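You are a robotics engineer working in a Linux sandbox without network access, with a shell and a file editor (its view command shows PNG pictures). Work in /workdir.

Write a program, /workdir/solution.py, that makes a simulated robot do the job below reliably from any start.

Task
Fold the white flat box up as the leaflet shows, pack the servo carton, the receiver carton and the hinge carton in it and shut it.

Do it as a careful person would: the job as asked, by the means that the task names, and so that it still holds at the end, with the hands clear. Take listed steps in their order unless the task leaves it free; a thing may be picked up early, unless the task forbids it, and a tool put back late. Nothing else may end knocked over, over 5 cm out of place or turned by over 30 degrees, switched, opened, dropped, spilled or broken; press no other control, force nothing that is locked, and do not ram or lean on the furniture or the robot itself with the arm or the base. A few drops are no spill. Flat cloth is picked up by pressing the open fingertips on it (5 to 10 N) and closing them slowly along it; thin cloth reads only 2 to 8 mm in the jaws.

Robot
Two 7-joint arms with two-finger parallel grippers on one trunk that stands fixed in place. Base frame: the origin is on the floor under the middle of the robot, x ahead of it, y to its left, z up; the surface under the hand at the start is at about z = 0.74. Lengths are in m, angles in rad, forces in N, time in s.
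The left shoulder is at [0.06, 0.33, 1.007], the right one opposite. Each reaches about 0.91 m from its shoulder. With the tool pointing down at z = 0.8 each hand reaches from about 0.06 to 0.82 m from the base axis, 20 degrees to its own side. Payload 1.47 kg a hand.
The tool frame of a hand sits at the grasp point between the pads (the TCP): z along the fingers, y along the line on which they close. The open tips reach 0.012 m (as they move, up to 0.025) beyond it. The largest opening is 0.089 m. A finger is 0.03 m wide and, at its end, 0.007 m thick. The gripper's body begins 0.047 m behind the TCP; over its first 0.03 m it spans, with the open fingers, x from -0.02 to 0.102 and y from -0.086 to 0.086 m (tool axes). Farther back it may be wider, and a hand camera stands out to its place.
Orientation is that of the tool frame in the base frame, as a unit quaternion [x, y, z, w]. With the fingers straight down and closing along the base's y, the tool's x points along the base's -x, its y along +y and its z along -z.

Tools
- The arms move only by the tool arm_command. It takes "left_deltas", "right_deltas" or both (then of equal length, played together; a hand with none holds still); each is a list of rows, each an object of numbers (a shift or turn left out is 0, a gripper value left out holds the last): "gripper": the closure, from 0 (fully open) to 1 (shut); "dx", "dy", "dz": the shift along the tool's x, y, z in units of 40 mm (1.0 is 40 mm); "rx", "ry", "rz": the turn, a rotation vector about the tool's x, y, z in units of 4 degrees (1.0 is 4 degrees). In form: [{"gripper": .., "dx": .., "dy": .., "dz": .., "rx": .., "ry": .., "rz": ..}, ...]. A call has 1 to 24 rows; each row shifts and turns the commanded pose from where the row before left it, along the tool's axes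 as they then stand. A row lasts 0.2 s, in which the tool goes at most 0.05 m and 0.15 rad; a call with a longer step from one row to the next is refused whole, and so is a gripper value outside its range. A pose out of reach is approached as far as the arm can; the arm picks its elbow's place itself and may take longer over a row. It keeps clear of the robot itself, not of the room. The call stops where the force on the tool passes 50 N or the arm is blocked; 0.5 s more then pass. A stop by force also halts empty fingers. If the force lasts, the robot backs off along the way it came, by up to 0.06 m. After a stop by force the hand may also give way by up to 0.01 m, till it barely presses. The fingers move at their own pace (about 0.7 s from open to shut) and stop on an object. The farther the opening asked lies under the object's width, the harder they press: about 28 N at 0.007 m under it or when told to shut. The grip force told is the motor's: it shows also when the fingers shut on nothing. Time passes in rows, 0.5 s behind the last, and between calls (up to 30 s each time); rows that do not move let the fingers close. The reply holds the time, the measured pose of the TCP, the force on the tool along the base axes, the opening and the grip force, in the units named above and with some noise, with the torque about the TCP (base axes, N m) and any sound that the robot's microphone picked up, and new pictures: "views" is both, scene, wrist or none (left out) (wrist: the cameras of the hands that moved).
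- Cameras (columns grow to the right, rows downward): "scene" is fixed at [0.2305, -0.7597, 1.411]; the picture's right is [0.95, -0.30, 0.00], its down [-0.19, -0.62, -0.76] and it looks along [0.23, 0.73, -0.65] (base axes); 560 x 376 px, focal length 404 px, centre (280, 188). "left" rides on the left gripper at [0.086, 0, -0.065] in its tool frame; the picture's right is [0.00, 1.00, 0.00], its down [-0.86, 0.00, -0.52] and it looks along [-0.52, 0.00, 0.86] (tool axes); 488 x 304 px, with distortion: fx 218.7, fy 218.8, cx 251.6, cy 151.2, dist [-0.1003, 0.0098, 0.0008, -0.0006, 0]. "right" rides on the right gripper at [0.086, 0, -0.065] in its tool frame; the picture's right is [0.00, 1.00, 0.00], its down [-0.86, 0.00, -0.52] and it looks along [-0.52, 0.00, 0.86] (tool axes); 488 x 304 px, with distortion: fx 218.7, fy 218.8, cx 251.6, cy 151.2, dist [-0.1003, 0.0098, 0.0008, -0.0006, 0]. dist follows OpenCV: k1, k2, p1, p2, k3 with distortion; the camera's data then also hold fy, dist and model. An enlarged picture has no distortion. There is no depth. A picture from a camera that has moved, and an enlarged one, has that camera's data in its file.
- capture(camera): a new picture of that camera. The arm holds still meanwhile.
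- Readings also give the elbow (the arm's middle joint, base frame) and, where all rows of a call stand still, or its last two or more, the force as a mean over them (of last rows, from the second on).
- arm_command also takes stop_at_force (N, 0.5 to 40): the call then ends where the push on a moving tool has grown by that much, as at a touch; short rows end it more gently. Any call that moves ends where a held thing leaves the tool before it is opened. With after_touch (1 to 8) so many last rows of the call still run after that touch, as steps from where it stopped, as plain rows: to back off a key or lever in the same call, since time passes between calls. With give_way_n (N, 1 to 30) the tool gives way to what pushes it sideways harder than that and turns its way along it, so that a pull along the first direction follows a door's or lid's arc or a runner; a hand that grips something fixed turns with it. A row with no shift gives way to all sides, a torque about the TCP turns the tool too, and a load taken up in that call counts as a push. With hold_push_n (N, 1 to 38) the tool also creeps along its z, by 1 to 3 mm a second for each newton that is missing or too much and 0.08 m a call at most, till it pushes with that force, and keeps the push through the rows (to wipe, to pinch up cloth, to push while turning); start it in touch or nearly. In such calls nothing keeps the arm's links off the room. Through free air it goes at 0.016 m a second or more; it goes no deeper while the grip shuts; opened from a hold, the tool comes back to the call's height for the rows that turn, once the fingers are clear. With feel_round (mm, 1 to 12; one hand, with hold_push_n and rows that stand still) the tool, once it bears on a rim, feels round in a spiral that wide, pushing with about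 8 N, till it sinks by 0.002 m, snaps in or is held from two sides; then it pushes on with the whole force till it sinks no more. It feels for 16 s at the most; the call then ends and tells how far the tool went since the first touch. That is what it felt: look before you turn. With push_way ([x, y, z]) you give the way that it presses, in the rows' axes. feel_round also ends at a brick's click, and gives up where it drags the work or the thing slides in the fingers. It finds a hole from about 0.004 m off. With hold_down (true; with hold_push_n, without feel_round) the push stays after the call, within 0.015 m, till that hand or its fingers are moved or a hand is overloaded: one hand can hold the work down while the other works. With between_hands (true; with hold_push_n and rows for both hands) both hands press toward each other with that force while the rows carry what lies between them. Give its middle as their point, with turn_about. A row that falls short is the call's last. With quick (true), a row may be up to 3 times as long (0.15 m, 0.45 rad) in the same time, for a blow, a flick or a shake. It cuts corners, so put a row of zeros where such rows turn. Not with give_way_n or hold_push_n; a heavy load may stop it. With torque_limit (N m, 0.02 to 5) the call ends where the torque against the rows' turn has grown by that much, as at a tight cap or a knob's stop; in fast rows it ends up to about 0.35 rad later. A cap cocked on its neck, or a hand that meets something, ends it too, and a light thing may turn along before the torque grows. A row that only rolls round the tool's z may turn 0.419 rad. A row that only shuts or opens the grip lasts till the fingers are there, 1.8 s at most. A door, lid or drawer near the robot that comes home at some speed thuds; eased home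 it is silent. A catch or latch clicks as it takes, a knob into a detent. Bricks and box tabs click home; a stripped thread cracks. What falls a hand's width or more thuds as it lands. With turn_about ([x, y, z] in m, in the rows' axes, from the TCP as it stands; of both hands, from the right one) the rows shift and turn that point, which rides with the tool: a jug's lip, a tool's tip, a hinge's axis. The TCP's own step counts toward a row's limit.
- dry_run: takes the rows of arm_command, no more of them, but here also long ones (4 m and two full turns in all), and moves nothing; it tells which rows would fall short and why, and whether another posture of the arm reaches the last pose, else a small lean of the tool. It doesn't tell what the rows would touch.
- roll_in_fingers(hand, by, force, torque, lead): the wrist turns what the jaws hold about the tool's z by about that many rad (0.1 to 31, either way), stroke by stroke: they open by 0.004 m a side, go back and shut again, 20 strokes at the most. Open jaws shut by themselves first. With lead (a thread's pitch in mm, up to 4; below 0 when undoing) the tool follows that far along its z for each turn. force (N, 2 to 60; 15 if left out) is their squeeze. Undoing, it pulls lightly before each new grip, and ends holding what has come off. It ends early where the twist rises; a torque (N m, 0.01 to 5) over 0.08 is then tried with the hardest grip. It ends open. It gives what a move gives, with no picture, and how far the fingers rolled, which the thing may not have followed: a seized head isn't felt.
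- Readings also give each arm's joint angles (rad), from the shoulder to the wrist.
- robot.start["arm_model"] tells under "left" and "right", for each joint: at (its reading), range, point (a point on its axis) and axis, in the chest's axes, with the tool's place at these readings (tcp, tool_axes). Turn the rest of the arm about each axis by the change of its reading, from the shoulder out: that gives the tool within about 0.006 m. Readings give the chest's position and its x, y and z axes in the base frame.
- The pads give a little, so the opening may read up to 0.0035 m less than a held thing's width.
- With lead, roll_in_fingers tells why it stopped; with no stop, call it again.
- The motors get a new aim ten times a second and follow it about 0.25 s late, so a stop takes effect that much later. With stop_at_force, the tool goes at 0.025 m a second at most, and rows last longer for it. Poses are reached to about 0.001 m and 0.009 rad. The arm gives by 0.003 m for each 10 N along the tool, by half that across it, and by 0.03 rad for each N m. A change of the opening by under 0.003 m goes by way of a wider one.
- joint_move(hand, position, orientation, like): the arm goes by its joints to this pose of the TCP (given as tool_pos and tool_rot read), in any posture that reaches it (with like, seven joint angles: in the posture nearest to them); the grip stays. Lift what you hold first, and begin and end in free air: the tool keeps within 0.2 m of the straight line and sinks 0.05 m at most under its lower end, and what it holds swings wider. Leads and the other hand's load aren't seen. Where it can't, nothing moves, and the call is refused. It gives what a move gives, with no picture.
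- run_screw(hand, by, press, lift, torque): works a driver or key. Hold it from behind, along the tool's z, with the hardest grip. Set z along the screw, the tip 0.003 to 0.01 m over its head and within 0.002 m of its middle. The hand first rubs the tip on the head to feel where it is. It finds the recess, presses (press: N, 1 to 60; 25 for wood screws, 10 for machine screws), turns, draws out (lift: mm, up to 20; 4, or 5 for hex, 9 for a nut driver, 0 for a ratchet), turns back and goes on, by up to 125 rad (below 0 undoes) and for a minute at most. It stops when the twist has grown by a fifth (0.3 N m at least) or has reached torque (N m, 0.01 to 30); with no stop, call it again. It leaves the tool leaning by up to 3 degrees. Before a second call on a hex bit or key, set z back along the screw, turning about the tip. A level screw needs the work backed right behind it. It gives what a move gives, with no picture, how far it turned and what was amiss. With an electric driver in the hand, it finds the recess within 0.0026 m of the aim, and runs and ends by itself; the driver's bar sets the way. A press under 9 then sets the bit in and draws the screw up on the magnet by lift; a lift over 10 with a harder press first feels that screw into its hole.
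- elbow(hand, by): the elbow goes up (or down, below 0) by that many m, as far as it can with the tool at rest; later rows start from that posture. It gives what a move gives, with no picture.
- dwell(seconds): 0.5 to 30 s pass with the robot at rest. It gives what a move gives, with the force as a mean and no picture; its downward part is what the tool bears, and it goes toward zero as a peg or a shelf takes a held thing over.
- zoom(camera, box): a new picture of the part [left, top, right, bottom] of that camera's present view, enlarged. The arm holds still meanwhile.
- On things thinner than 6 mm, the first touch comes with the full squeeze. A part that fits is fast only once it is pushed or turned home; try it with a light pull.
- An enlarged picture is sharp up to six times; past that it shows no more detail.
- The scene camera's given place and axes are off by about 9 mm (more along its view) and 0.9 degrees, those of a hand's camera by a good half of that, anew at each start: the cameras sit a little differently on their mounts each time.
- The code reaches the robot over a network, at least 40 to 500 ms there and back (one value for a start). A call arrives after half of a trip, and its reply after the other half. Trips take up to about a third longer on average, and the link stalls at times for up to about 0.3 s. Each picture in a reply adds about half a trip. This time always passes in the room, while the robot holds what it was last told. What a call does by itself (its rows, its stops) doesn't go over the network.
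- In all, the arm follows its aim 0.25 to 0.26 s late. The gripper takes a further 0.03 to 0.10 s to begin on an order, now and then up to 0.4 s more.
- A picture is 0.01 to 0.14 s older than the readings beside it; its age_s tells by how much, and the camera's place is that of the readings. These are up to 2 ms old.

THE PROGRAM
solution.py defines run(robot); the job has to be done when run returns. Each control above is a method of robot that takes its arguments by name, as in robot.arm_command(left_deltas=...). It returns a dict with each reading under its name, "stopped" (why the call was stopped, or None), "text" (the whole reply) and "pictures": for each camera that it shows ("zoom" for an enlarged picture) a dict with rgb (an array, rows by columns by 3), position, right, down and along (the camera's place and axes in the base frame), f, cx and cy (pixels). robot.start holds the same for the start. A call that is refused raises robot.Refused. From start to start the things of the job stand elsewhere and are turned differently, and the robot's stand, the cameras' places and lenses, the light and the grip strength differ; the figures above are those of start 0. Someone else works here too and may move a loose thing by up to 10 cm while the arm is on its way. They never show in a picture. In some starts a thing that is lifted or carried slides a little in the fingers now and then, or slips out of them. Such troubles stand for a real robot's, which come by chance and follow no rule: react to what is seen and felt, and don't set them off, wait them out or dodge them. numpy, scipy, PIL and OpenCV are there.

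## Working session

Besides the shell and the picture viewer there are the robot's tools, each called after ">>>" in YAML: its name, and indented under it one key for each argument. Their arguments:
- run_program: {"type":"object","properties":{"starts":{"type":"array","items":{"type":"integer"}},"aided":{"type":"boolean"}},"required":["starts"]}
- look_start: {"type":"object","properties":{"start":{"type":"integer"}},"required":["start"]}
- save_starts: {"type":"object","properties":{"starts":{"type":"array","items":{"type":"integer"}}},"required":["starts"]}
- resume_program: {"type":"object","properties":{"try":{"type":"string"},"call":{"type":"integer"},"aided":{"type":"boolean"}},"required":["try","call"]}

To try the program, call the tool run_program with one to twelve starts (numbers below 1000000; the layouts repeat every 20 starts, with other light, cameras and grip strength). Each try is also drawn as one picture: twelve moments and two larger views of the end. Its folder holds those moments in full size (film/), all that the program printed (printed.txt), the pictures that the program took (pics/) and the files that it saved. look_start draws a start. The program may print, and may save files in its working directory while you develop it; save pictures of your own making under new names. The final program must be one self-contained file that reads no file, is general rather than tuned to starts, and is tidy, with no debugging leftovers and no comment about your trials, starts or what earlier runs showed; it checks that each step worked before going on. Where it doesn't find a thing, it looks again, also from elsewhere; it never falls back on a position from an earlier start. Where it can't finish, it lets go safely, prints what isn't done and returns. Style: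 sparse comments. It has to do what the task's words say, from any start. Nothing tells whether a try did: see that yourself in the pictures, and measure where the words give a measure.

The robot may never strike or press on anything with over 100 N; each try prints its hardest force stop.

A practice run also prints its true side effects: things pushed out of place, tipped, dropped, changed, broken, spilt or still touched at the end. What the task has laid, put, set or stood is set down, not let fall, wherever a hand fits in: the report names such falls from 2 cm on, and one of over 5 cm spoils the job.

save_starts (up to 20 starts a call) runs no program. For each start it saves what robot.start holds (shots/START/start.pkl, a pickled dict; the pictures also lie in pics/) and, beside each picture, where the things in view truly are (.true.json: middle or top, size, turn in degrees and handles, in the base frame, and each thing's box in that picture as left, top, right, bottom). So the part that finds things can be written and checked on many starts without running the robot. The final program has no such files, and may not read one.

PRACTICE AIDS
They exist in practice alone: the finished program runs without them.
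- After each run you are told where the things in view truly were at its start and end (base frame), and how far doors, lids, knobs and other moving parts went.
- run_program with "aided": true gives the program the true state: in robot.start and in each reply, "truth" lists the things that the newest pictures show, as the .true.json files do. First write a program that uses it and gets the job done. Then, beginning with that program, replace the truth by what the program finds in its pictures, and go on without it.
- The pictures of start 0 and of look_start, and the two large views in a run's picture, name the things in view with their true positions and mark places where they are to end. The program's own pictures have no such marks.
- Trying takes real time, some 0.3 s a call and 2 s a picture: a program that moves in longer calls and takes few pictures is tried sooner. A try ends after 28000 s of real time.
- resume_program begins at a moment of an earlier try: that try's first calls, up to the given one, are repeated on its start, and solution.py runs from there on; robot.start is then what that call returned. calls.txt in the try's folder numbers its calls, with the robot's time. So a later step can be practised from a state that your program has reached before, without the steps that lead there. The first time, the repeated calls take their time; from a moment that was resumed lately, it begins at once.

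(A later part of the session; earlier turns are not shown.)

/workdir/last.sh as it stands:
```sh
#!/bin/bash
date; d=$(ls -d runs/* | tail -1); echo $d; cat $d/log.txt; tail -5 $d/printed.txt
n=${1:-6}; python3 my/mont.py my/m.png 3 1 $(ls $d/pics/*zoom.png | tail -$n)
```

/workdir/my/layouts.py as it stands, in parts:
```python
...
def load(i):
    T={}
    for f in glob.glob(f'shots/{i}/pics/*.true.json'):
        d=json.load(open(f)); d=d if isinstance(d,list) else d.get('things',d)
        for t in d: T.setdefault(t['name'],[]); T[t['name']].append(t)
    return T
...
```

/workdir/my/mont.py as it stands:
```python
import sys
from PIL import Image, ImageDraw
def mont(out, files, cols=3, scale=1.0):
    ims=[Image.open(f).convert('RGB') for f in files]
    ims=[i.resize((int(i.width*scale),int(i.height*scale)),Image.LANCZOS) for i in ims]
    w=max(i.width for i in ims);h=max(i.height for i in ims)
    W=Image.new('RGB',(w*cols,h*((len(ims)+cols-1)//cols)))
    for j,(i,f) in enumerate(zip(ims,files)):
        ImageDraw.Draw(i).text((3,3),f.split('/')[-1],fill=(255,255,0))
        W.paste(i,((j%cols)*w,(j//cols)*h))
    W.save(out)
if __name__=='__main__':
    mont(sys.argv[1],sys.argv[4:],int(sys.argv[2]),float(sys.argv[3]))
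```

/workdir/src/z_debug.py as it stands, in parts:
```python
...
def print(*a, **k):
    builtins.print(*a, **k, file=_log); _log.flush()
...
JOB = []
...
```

>>> resume_program:
  try: "031_start3"
  call: 126
  aided: true

```text
start 3: the program ran to its end; ended at 639 s after 138 calls; force stops 0; side effects: none; picture: runs/035_start3/film.png
truly, at the start (base frame, m): white flat box middle [0.496, -0.049, 0.741], turned 178.0 degrees; servo carton middle [0.454, 0.197, 0.75], turned -156.0 degrees; white flat box inside top [0.496, -0.051, 0.743], turned 178.0 degrees; receiver carton middle [0.362, 0.263, 0.749], turned -24.0 degrees; hinge carton middle [0.672, 0.241, 0.749], turned -6.0 degrees; aileron servo middle [0.427, 0.355, 0.756], turned -82.0 degrees; wing rib middle [0.583, 0.332, 0.761], turned -90.0 degrees; wing rib middle [0.587, 0.304, 0.761], turned -90.0 degrees; wing rib middle [0.591, 0.36, 0.761], turned -90.0 degrees; wing rib middle [0.585, 0.388, 0.761], turned -90.0 degrees; wing rib middle [0.59, 0.416, 0.761], turned -90.0 degrees; white flat box right side middle [0.373, -0.045, 0.741], turned to 0.0 degrees (shut 90.0, open 0.0); root brace middle [0.447, 0.465, 0.752], turned -90.0 degrees; wing rib middle [0.582, 0.444, 0.761], turned -90.0 degrees; white flat box back wall middle [0.493, -0.158, 0.741], turned to -0.0 degrees (shut 90.0, open 0.0); servo mount middle [0.391, 0.465, 0.755], turned -90.0 degrees
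truly, at the end (base frame, m): white flat box middle [0.497, -0.047, 0.741], turned 179.0 degrees; servo carton middle [0.451, -0.073, 0.753], turned 179.0 degrees; white flat box inside top [0.497, -0.049, 0.743], turned 179.0 degrees; receiver carton middle [0.543, -0.073, 0.752], turned 0.0 degrees; hinge carton middle [0.497, -0.021, 0.752], turned -1.0 degrees; wing rib middle [0.587, 0.304, 0.761], turned -90.0 degrees; white flat box wall top middle [0.498, 0.031, 0.795], turned to 88.1 degrees (shut 90.0, open 0.0); wing rib middle [0.583, 0.332, 0.761], turned -90.0 degrees; white flat box back wall middle [0.496, -0.13, 0.768], turned to 87.8 degrees (shut 90.0, open 0.0); white flat box front wall middle [0.498, 0.034, 0.768], turned to 89.5 degrees (shut 90.0, open 0.0); white flat box inner wall middle [0.498, 0.027, 0.769], turned to 91.1 degrees (shut 90.0, open 0.0); white flat box lid flap middle [0.498, 0.023, 0.766], turned to 85.0 degrees (shut 90.0, open 0.0); white flat box left front ear middle [0.565, 0.03, 0.768], turned to 89.6 degrees (shut 90.0, open 0.0); aileron servo middle [0.427, 0.355, 0.756], turned -82.0 degrees; white flat box right back ear middle [0.429, -0.125, 0.768], turned to 89.5 degrees (shut 90.0, open 0.0); white flat box left back ear middle [0.563, -0.127, 0.768], turned to 89.5 degrees (shut 90.0, open 0.0)
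truly, parts that move: white flat box right side turns from 90 (shut) to 0 (open) degrees: 0 at the start, 0 to 157.7 on the way, 89.7 at the end; white flat box back wall turns from 90 (shut) to 0 (open) degrees: -0 at the start, -0.1 to 90.5 on the way, 87.8 at the end; white flat box inner wall turns from 90 (shut) to 0 (open) degrees: -0 at the start, -0 to 133.8 on the way, 91.1 at the end; white flat box wall top turns from 90 (shut) to 0 (open) degrees: -0 at the start, -0 to 92.4 on the way, 88.1 at the end; white flat box front wall turns from 90 (shut) to 0 (open) degrees: -0 at the start, -0.1 to 90.6 on the way, 89.5 at the end; white flat box left front ear turns from 90 (shut) to 0 (open) degrees: -0 at the start, -71 to 153 on the way, 89.6 at the end; white flat box right front ear turns from 90 (shut) to 0 (open) degrees: -0 at the start, -67.5 to 152.9 on the way, 89.6 at the end; white flat box lid turns from 90 (shut) to 0 (open) degrees: 0 at the start, -0.4 to 94.7 on the way, 94.7 at the end
```

```bash
cd /workdir; ./last.sh 4 | grep -v -e 'hold:' -e 'pack:'
```

```text
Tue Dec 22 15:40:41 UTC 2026
runs/035_start3
[4] fold_lid:2 jump r fw=90 iw=90 lbe=88 lfe=90 ls=90 rbe=88 rfe=90 rs=90 wt=89 box=496,-51,-2
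[6] hover:2 jump l 
[12] raise_panel:4 jump r 
[14] catch_edge:8  r (-124.1,-201.8,3.6) g40 F(-1.0,-1.1,4.4) 
[15] catch_edge:16  r (-111.3,-201.7,3.4) g42 F(-10.3,-0.1,1.6) box=498,-50,-1
[16] catch_edge:16  r (-110.3,-202.0,3.5) g42 F(-11.1,1.5,-0.2) rlw=1
[17] catch_edge:26  r (-96.3,-202.2,34.4) g42 F(-11.4,0.9,5.5) rlw=45 box=499,-50,-1
[21] raise_panel:18  r (-40.1,-249.9,16.8) g40 F(-1.6,0.5,3.0) rlw=160
[26] raise_panel:4 jump r rlw=93
[28] catch_edge:8  r (123.9,-202.2,3.7) g40 F(-0.2,-0.1,1.7) 
[29] catch_edge:16  r (112.6,-202.8,3.8) g42 F(11.5,-1.3,0.7) llw=1 box=497,-50,-1
[30] catch_edge:26  r (97.2,-202.8,35.6) g42 F(10.1,-1.5,5.1) llw=47 box=496,-50,-1
[34] raise_panel:18  r (41.6,-250.0,19.7) g40 F(0.6,-0.5,3.8) llw=154
[35] raise_panel:25  r (39.3,-249.7,13.5) g40 F(0.1,-0.2,3.4) llw=166
[40] raise_panel:4 jump r llw=97
[42] catch_edge:8  r (0.4,-318.1,3.5) g40 F(-0.7,0.4,2.7) 
[43] catch_edge:16  r (0.1,-308.1,4.5) g42 F(0.9,-14.6,0.3) lf=1 box=497,-48,-1
[44] catch_edge:26  r (0.4,-293.5,35.5) g43 F(-4.8,-14.3,9.7) lf=46
[47] raise_panel:18  r (-0.1,-262.0,36.4) g40 F(-0.2,-3.8,-1.0) lf=101
[48] raise_panel:25  r (0.1,-260.6,36.2) g40 F(0.2,-3.4,-1.1) lf=103
[52] hover:2 jump l lf=55 box=497,-47,-1
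[58] hover:2 jump r 
[62] raise_back:11  r (-0.2,-265.6,126.1) g3 F(0.6,2.2,-2.5) bw=22 lf=45 box=497,-48,-1
[63] raise_back:12  r (0.3,-168.2,208.7) g3 F(1.4,0.0,-2.2) bw=57 lf=35
[65] raise_back:14  r (-0.0,-256.7,139.0) g50 F(-0.1,0.0,-0.1) bw=22 lf=46 box=498,-48,-1
[68] raise_back:18  r (0.6,-59.2,180.2) g0 F(0.4,-0.9,0.1) bw=90 lbe=90 l=11 rbe=90
[70] raise_back:20  r (0.2,-232.2,103.6) g0 F(-0.1,-0.2,-0.2) bw=40 lbe=88 l=0 rbe=88
[71] run:3 LID FOLDED box=498,-47,-1
[100] run:4 PACKED 
[102] hover:2 jump l 
[104] press_front:5  l (0.5,84.2,53.8) g0 F(1.0,-0.6,4.8) 
[105] press_front:5  l (0.5,84.1,53.5) g0 F(-1.2,0.5,18.6) 
[106] shut:7  r (0.6,-114.7,148.8) g89 F(0.4,-0.3,0.1) bw=86 iw=91 l=6
[107] shut:9  r (0.5,-62.8,107.6) g89 F(0.6,-0.9,0.8) bw=90 lbe=90 l=29 rbe=90
[108] shut:10  r (0.4,-59.6,81.5) g89 F(-0.2,-0.7,1.4) l=47
[109] shut:11  r (0.5,-49.8,70.1) g89 F(-0.1,-1.0,0.6) l=56
[111] shut:13  l (-0.2,149.9,89.8) g0 F(0.1,-0.0,0.1) 
[112] shut:15  r (0.8,-47.3,64.3) g89 F(0.3,-0.1,1.5) l=65 box=498,-45,-1
[113] shut:16  l (-0.3,97.8,115.5) g0 F(-0.1,-0.0,-0.1) 
[114] shut:18  l (-0.2,90.4,87.9) g0 F(-0.2,0.8,0.8) bw=88 l=70 lf=66 box=498,-49,-1
[114] shut:18  r (0.8,-47.6,63.8) g89 F(-0.4,-0.3,0.3) 
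[115] shut:18  l (0.5,79.7,81.2) g0 F(0.4,2.8,0.9) bw=87 lbe=89 l=71 lf=91 rbe=89
[115] shut:18  r (0.8,-48.3,63.8) g89 F(-0.5,-2.5,-0.0) 
[116] shut:18  l (0.0,70.3,80.1) g0 F(0.8,3.8,-0.3) bw=86 lf=109
[116] shut:18  r (0.7,-48.9,64.3) g89 F(-0.8,-3.9,0.5) 
[117] shut:18  l (0.1,66.1,80.5) g0 F(0.4,3.8,0.2) lf=118
[117] shut:18  r (0.8,-48.9,64.5) g89 F(-0.9,-4.3,0.9) 
[119] shut:24  l (-0.4,71.9,69.1) g0 F(0.4,2.7,0.1) bw=87 l=75 lf=113
[119] shut:24  r (0.9,-46.0,62.4) g89 F(-0.9,-1.9,3.3) 
[120] shut:24  l (-0.2,76.8,61.1) g0 F(-0.4,2.2,-0.1) bw=86 l=80 lf=103
[120] shut:24  r (1.3,-45.9,59.3) g89 F(-0.3,-2.2,3.2) 
[121] shut:25  l (-0.6,100.7,68.4) g0 F(-0.0,-0.2,-0.1) bw=87 fw=89 l=81 lf=93 box=497,-48,-1
[122] shut:26  r (0.4,-45.9,51.0) g89 F(0.4,-0.1,1.1) bw=88 fw=90 llw=96 l=90 lf=89
[125] shut:29  l (-1.7,56.2,52.8) g0 F(0.3,-0.0,1.4) lbe=90 l=94 lf=86 rbe=90
[126] shut:29  l (-1.7,55.8,52.4) g0 F(-0.8,0.4,3.1) lf=85 wt=88
[127] shut:29  l (-2.3,56.2,51.4) g0 F(-0.2,-0.2,6.8) l=95
[128] shut:29  l (-2.2,56.0,51.2) g0 F(0.0,0.7,12.0) 
[129] shut:29  l (-2.2,56.1,51.1) g0 F(-0.6,-0.4,14.7) 
[131] shut:31  r (0.8,-51.5,69.1) g89 F(0.2,-0.0,0.3) 
[133] park:2 jump r rlw=92
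[134] shut:34  box=497,-47,-1
[135] shut:36  
[137] park:2 jump l 
[138] run:6  
```

View /workdir/my/m.png

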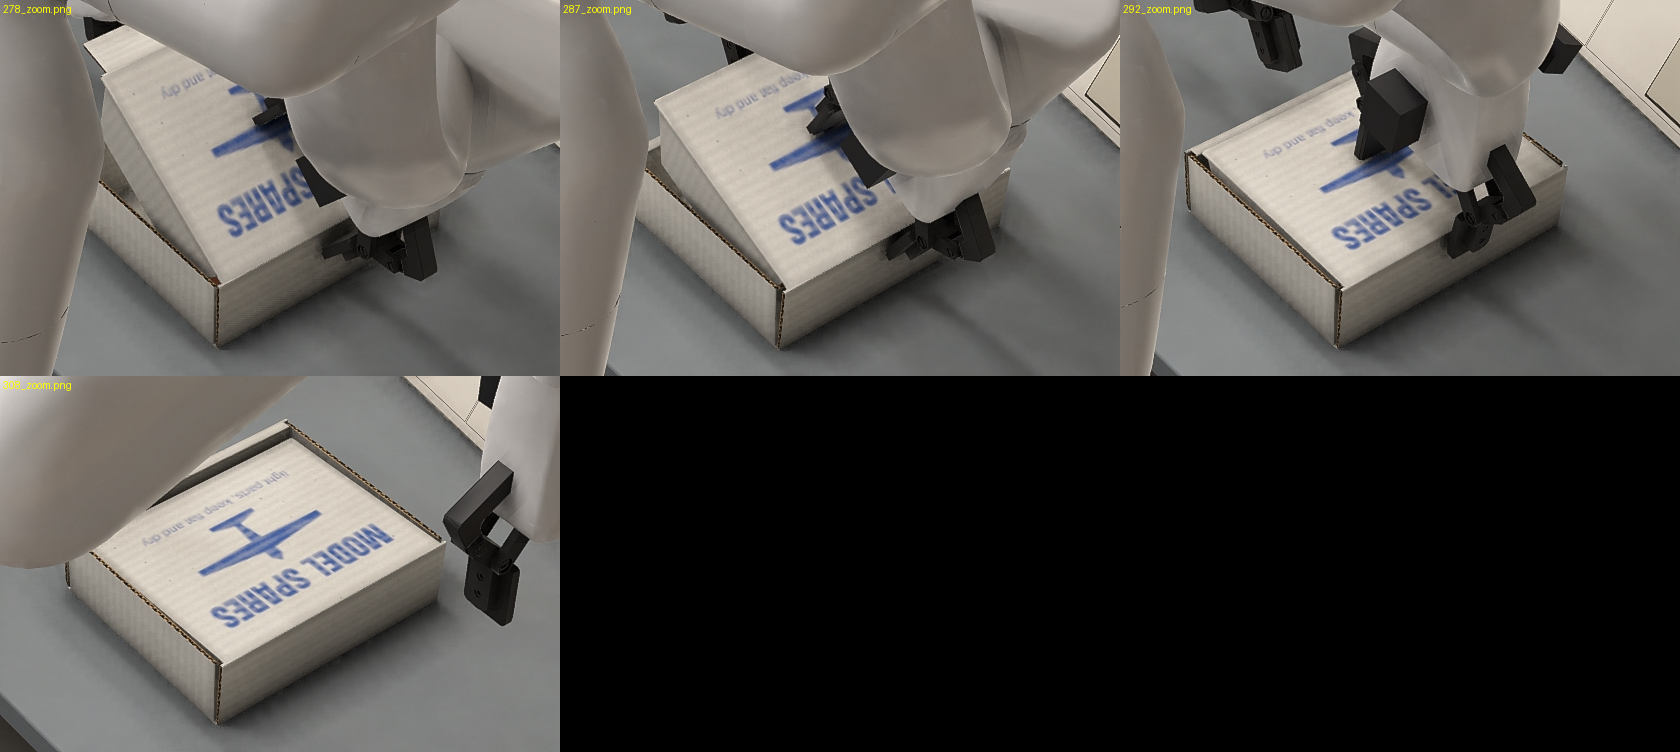

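```bash
cd /workdir
cp src/c_job.py my/c_job_035.py
```

```text
(no output)
```

```bash
cd /workdir; ls shots/0/pics; python3 my/mont.py my/m.png 4 0.8 $(for i in 0 4 9 12 15 17; do ls shots/$i/pics/*left.png shots/$i/pics/*right.png; done); python3 -c "
import pickle
s=pickle.load(open('shots/4/start.pkl','rb'))
print({k:v for k,v in s['pictures']['left'].items() if k!='rgb'}); print(s['left_tool_pos'],s['left_tool_rot'])
for i in range(0,20,2):
    s=pickle.load(open(f'shots/{i}/start.pkl','rb')); print(s['left_tool_pos'],s['right_tool_pos'],s['chest position'])
"
```

```text
000_left.json
000_left.png
000_left.true.json
000_right.json
000_right.png
000_right.true.json
000_scene.json
000_scene.png
000_scene.true.json
{'position': array([0.3013, 0.0533, 1.1172]), 'right': array([-4.0e-04,  1.0e+00, -2.6e-03]), 'down': array([0.8551, 0.0017, 0.5185]), 'along': array([ 0.5185, -0.002 , -0.8551]), 'f': 218.7, 'cx': 251.6, 'cy': 151.2, 'fy': 218.8, 'dist': array([-0.1003,  0.0098,  0.0008, -0.0006,  0.    ]), 'model': 'radial', 'age_s': 0.034}
[0.388, 0.0534, 1.053] [0.0, 1.0, -0.001, 0.001]
[0.4063, 0.2218, 1.0638] [0.4336, -0.162, 1.0029] [0.0002, -0.0001, 1.007]
[0.4456, 0.1249, 1.0165] [0.4244, -0.1843, 1.0463] [-0.0001, -0.0, 1.007]
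[0.388, 0.0534, 1.053] [0.4337, -0.3291, 1.0123] [-0.0, -0.0001, 1.007]
[0.4739, 0.2463, 0.9759] [0.4463, -0.1217, 1.0124] [-0.0001, 0.0001, 1.007]
[0.4404, 0.302, 1.0234] [0.5606, -0.1802, 0.9733] [-0.0, -0.0001, 1.007]
[0.4596, 0.3276, 1.0] [0.3794, -0.0969, 1.0649] [0.0003, 0.0, 1.0069]
[0.4019, 0.2299, 1.0465] [0.535, -0.1597, 0.976] [0.0002, 0.0, 1.0071]
[0.4163, 0.2026, 1.0816] [0.43, -0.1711, 1.0463] [-0.0, 0.0, 1.0071]
[0.3692, 0.2789, 1.0816] [0.3794, -0.0979, 1.0618] [-0.0001, 0.0002, 1.0071]
[0.439, 0.147, 1.0043] [0.4069, -0.2203, 1.0564] [-0.0002, 0.0, 1.0069]
```

View /workdir/my/m.png

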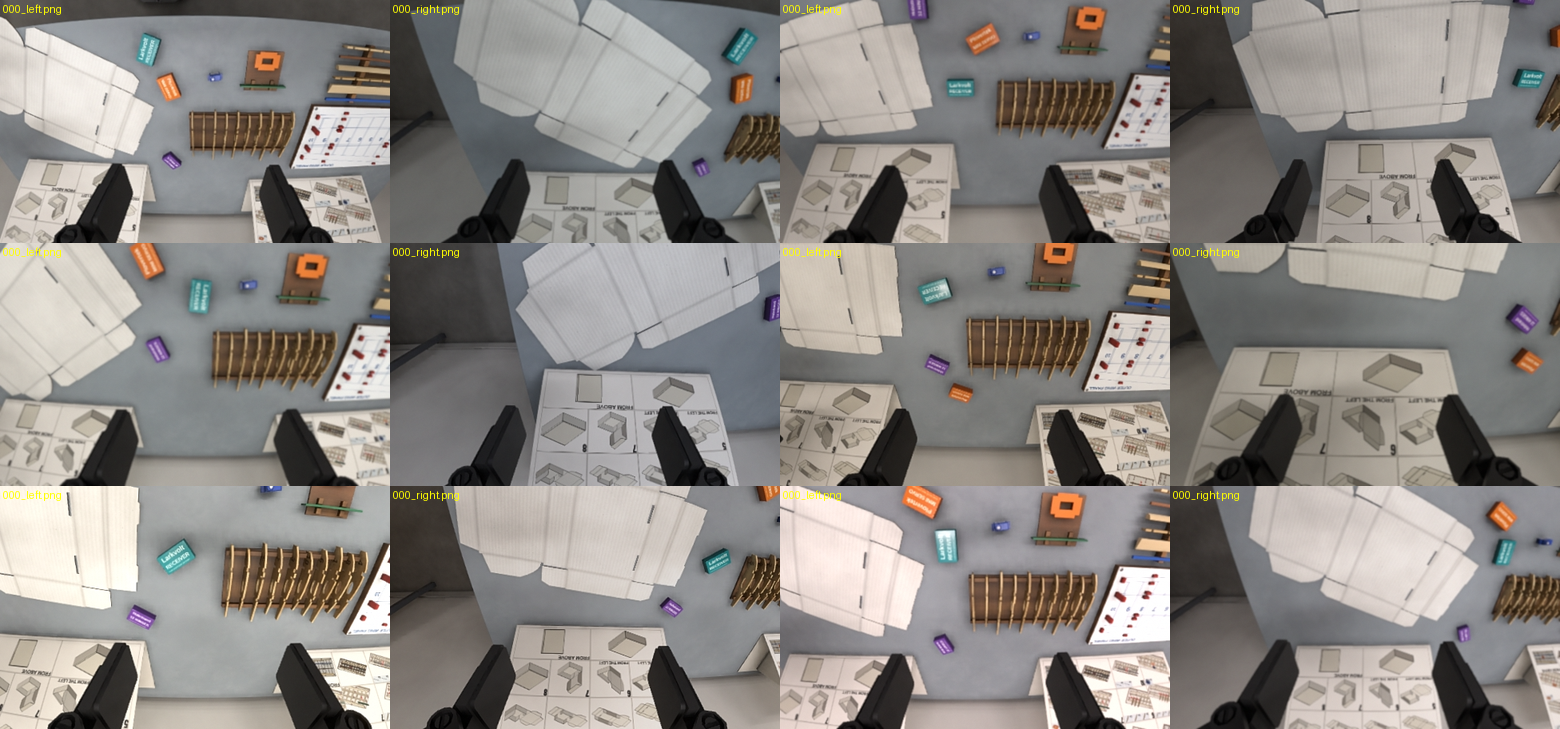

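```bash
cd /workdir && ls && cat src/a_motion.py
```

```text
__pycache__
build.sh
last.sh
my
pics
runs
shots
solution.py
src
start0
"""Folds a flat mailer box, packs three cartons into it and shuts it.

Lengths are in mm, angles in degrees, forces in N. The box frame lies on the table under the
middle of the box's floor: y points to the front wall, x to the side that is far from the robot.
"""
import re

import cv2
import numpy as np
from scipy.optimize import least_squares
from scipy.spatial.transform import Rotation

HANDS = ("left", "right")
X, Y, Z = np.eye(3)
OPEN = 88.6
TABLE = 740.0
SHOULDER = {"left": np.array([60.0, 330.0, 0.0]), "right": np.array([60.0, -330.0, 0.0])}


class Failed(Exception):
    pass


def sin(a):
    return np.sin(np.radians(a))


def cos(a):
    return np.cos(np.radians(a))


def vec(*v):
    return np.array(v, float)


def turn(axis, angle):
    return Rotation.from_rotvec(np.radians(angle) * np.asarray(axis, float)).as_matrix()


def heading(angle):
    return vec(cos(angle), sin(angle), 0)


def steps(a, b, size):
    """Values after a, up to b, at most size apart."""
    return np.linspace(a, b, int(np.ceil(abs(b - a) / size - 1e-9)) + 1)[1:]


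def stance(camera, lean=0.0, toward=0.0):
    """Fingers down, the camera on the given heading, the wrist leaning toward another."""
    return turn(np.cross(Z, heading(toward)), lean) @ turn(Z, camera) @ np.diag([1.0, -1.0, -1.0])


def tip_reach(gap):
    """How far the fingertips stand beyond the TCP; the fingers swing on 55 mm links."""
    return np.sqrt(55.0 ** 2 - (gap / 2 - 9) ** 2) - 29.95


def outward(hand, point):
    """The level direction from the hand's shoulder to a point."""
    way = (point - SHOULDER[hand]) * (X + Y)
    return way / np.linalg.norm(way)


class Pose:
    """A hand's place, given by the point midway between its fingertips."""

    def __init__(self, tip, axes, gap):
        self.tip, self.axes, self.gap = np.array(tip, float), axes, gap

    @property
    def tcp(self):
        return self.tip - tip_reach(self.gap) * self.axes[:, 2]

    def moved(self, by):
        return Pose(self.tip + by, self.axes, self.gap)

    def at_height(self, z):
        return self.moved(Z * (TABLE + z - self.tip[2]))

    def with_gap(self, gap):
        return Pose(self.tip, self.axes, gap)

    def toward(self, other, stride, swing=7.0):
        spin = Rotation.from_matrix(self.axes.T @ other.axes).as_rotvec()
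        way = max(np.linalg.norm(other.tip - self.tip), np.linalg.norm(other.tcp - self.tcp))
        n = max(1, int(np.ceil(max(way / stride, np.degrees(np.linalg.norm(spin)) / swing) - 1e-6)))
        return [Pose(self.tip + (other.tip - self.tip) * k / n,
                     self.axes @ Rotation.from_rotvec(spin * k / n).as_matrix(), other.gap)
                for k in range(1, n + 1)]


class Rig:
    """Moves the hands by absolute poses."""

    def __init__(self, robot):
        self.robot = robot
        self.reply = robot.start
        self.aim = {hand: self.pose(hand) for hand in HANDS}

    def pose(self, hand):
        axes = Rotation.from_quat(self.reply[hand + "_tool_rot"]).as_matrix()
        gap = float(np.clip(1000 * self.reply[hand + "_finger_gap"], 0, OPEN))
        return Pose(1000 * vec(*self.reply[hand + "_tool_pos"]) + tip_reach(gap) * axes[:, 2], axes, gap)

    def force(self, hand):
        return vec(*self.reply.get(hand + "_mean force", self.reply[hand + "_wrist_force"]))

    def rows(self, hand, poses):
        rows, last = [], self.aim[hand]
        for pose in poses:
            shift = last.axes.T @ (pose.tcp - last.tcp) / 40
            spin = Rotation.from_matrix(last.axes.T @ pose.axes).as_rotvec(degrees=True) / 4
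            row = dict(zip(("dx", "dy", "dz", "rx", "ry", "rz"), np.r_[shift, spin].round(7).tolist()))
            if pose.gap != last.gap:
                row["gripper"] = float(np.clip(1 - pose.gap / OPEN, 0, 1))
            rows.append(row)
            last = pose
        return rows

    def play(self, paths):
        """Plays one pose a row. Raises Failed where an arm is stopped or falls short."""
        n = max(map(len, paths.values()))
        paths = {hand: path + [path[-1]] * (n - len(path)) for hand, path in paths.items()}
        while n:
            size = int(np.ceil(n / np.ceil(n / 24)))
            self.reply = self.robot.arm_command(**{hand + "_deltas": self.rows(hand, path[:size])
                                                   for hand, path in paths.items()})
            text, stopped = self.reply["text"], self.reply["stopped"]
            if stopped:
                before = dict(self.aim)
                for hand in HANDS:
                    self.aim[hand] = self.pose(hand)
                if "left the tool" not in text:
                    raise Failed(f"an arm was stopped: {stopped}")
                # Card that slides off one of two fingers ends the call, and both arms go slack.
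                done = int(re.search(r"row (\d+)", text + " row %d" % size).group(1)) - 1
                rest = {hand: paths.get(hand, [before[hand]] * n)[done:] for hand in HANDS}
                back = {hand: self.path(hand, path[:1], 6.0) for hand, path in rest.items()}
                self.play(back)
                return self.play(rest)
            for hand, path in paths.items():
                self.aim[hand] = path[size - 1]
            for hand, path in paths.items():
                if hand + " hand out of reach" in text:
                    self.aim[hand] = self.pose(hand)
                    if np.linalg.norm(self.aim[hand].tip - path[size - 1].tip) > 8:
                        raise Failed(f"the {hand} hand fell short")
            paths, n = {hand: path[size:] for hand, path in paths.items()}, n - size

    def path(self, hand, poses, stride):
        path = [self.aim[hand]]
        for pose in poses:
            path += path[-1].toward(pose, stride)
        return path[1:]

    def move(self, hand, *poses, stride=25.0, still=0):
        path = self.path(hand, poses, stride)
        self.play({hand: path + [path[-1]] * still})

    def feel(self, hand, *poses, stride=4.0):
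        """Moves, then gives the mean force on the tool."""
        self.move(hand, *poses, stride=stride, still=3)
        return self.force(hand)

    def wait(self, seconds):
        self.reply = self.robot.dwell(seconds=seconds)

    def jump(self, hand, pose):
        """Goes there by the joints, with the elbow up."""
        side = np.sign(SHOULDER[hand][1])
        out = outward(hand, pose.tip)
        base = -side * np.arctan2(out[1], out[0])
        wrist = (base + side * np.arctan2(pose.axes[1, 0], pose.axes[0, 0]) + np.pi) % (2 * np.pi) - np.pi
        if abs(pose.gap - self.aim[hand].gap) > 0.5:
            self.move(hand, self.aim[hand].with_gap(pose.gap))
        self.reply = self.robot.joint_move(hand=hand, position=(pose.tcp / 1000).tolist(),
                                           orientation=Rotation.from_matrix(pose.axes).as_quat().tolist(),
                                           like=[float(base), 0.2, 0.0, 2.1, 0.0, 0.9, float(wrist)])
        self.aim[hand] = pose
        if self.reply["stopped"]:
            self.aim = {hand: self.pose(hand) for hand in HANDS}
            raise Failed(f"an arm was stopped: {self.reply['stopped']}")

    def rise(self, hand, height=110.0):
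        """Takes the load off the hand and lifts it."""
        now = self.pose(hand)
        if now.tip[2] < TABLE + height - 5:
            now = now.with_gap(min(OPEN, self.aim[hand].gap + 12))
            self.move(hand, now, now.moved(6 * Z), now.at_height(height))

    def travel(self, hand, pose, height=110.0):
        """Goes to a place above the pose."""
        self.rise(hand, height)
        pose = pose.at_height(max(height, pose.tip[2] - TABLE))
        try:
            self.jump(hand, pose)
        except self.robot.Refused:
            self.move(hand, pose)

    def press(self, hand, pose, force):
        """Comes down to the pose, where the hand should touch, and presses straight down."""
        way = -0.4 * outward(hand, pose.tip) - Z
        push = self.feel(hand, pose, pose.moved(5 * way), stride=6)
        for _ in range(7):
            if abs(push[2] - force) < 3:
                return
            give = np.clip((self.pose(hand).tcp - self.aim[hand].tcp)[2] / max(push[2], 1), 0.15, 0.7)
            depth = np.clip((force - push[2]) * give, -6, 10 if push[2] > 3 else 4)
            push = self.feel(hand, self.aim[hand].moved(depth * way + 0.4 * push * (X + Y)))
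        raise Failed(f"the {hand} hand found nothing firm to press on")
```

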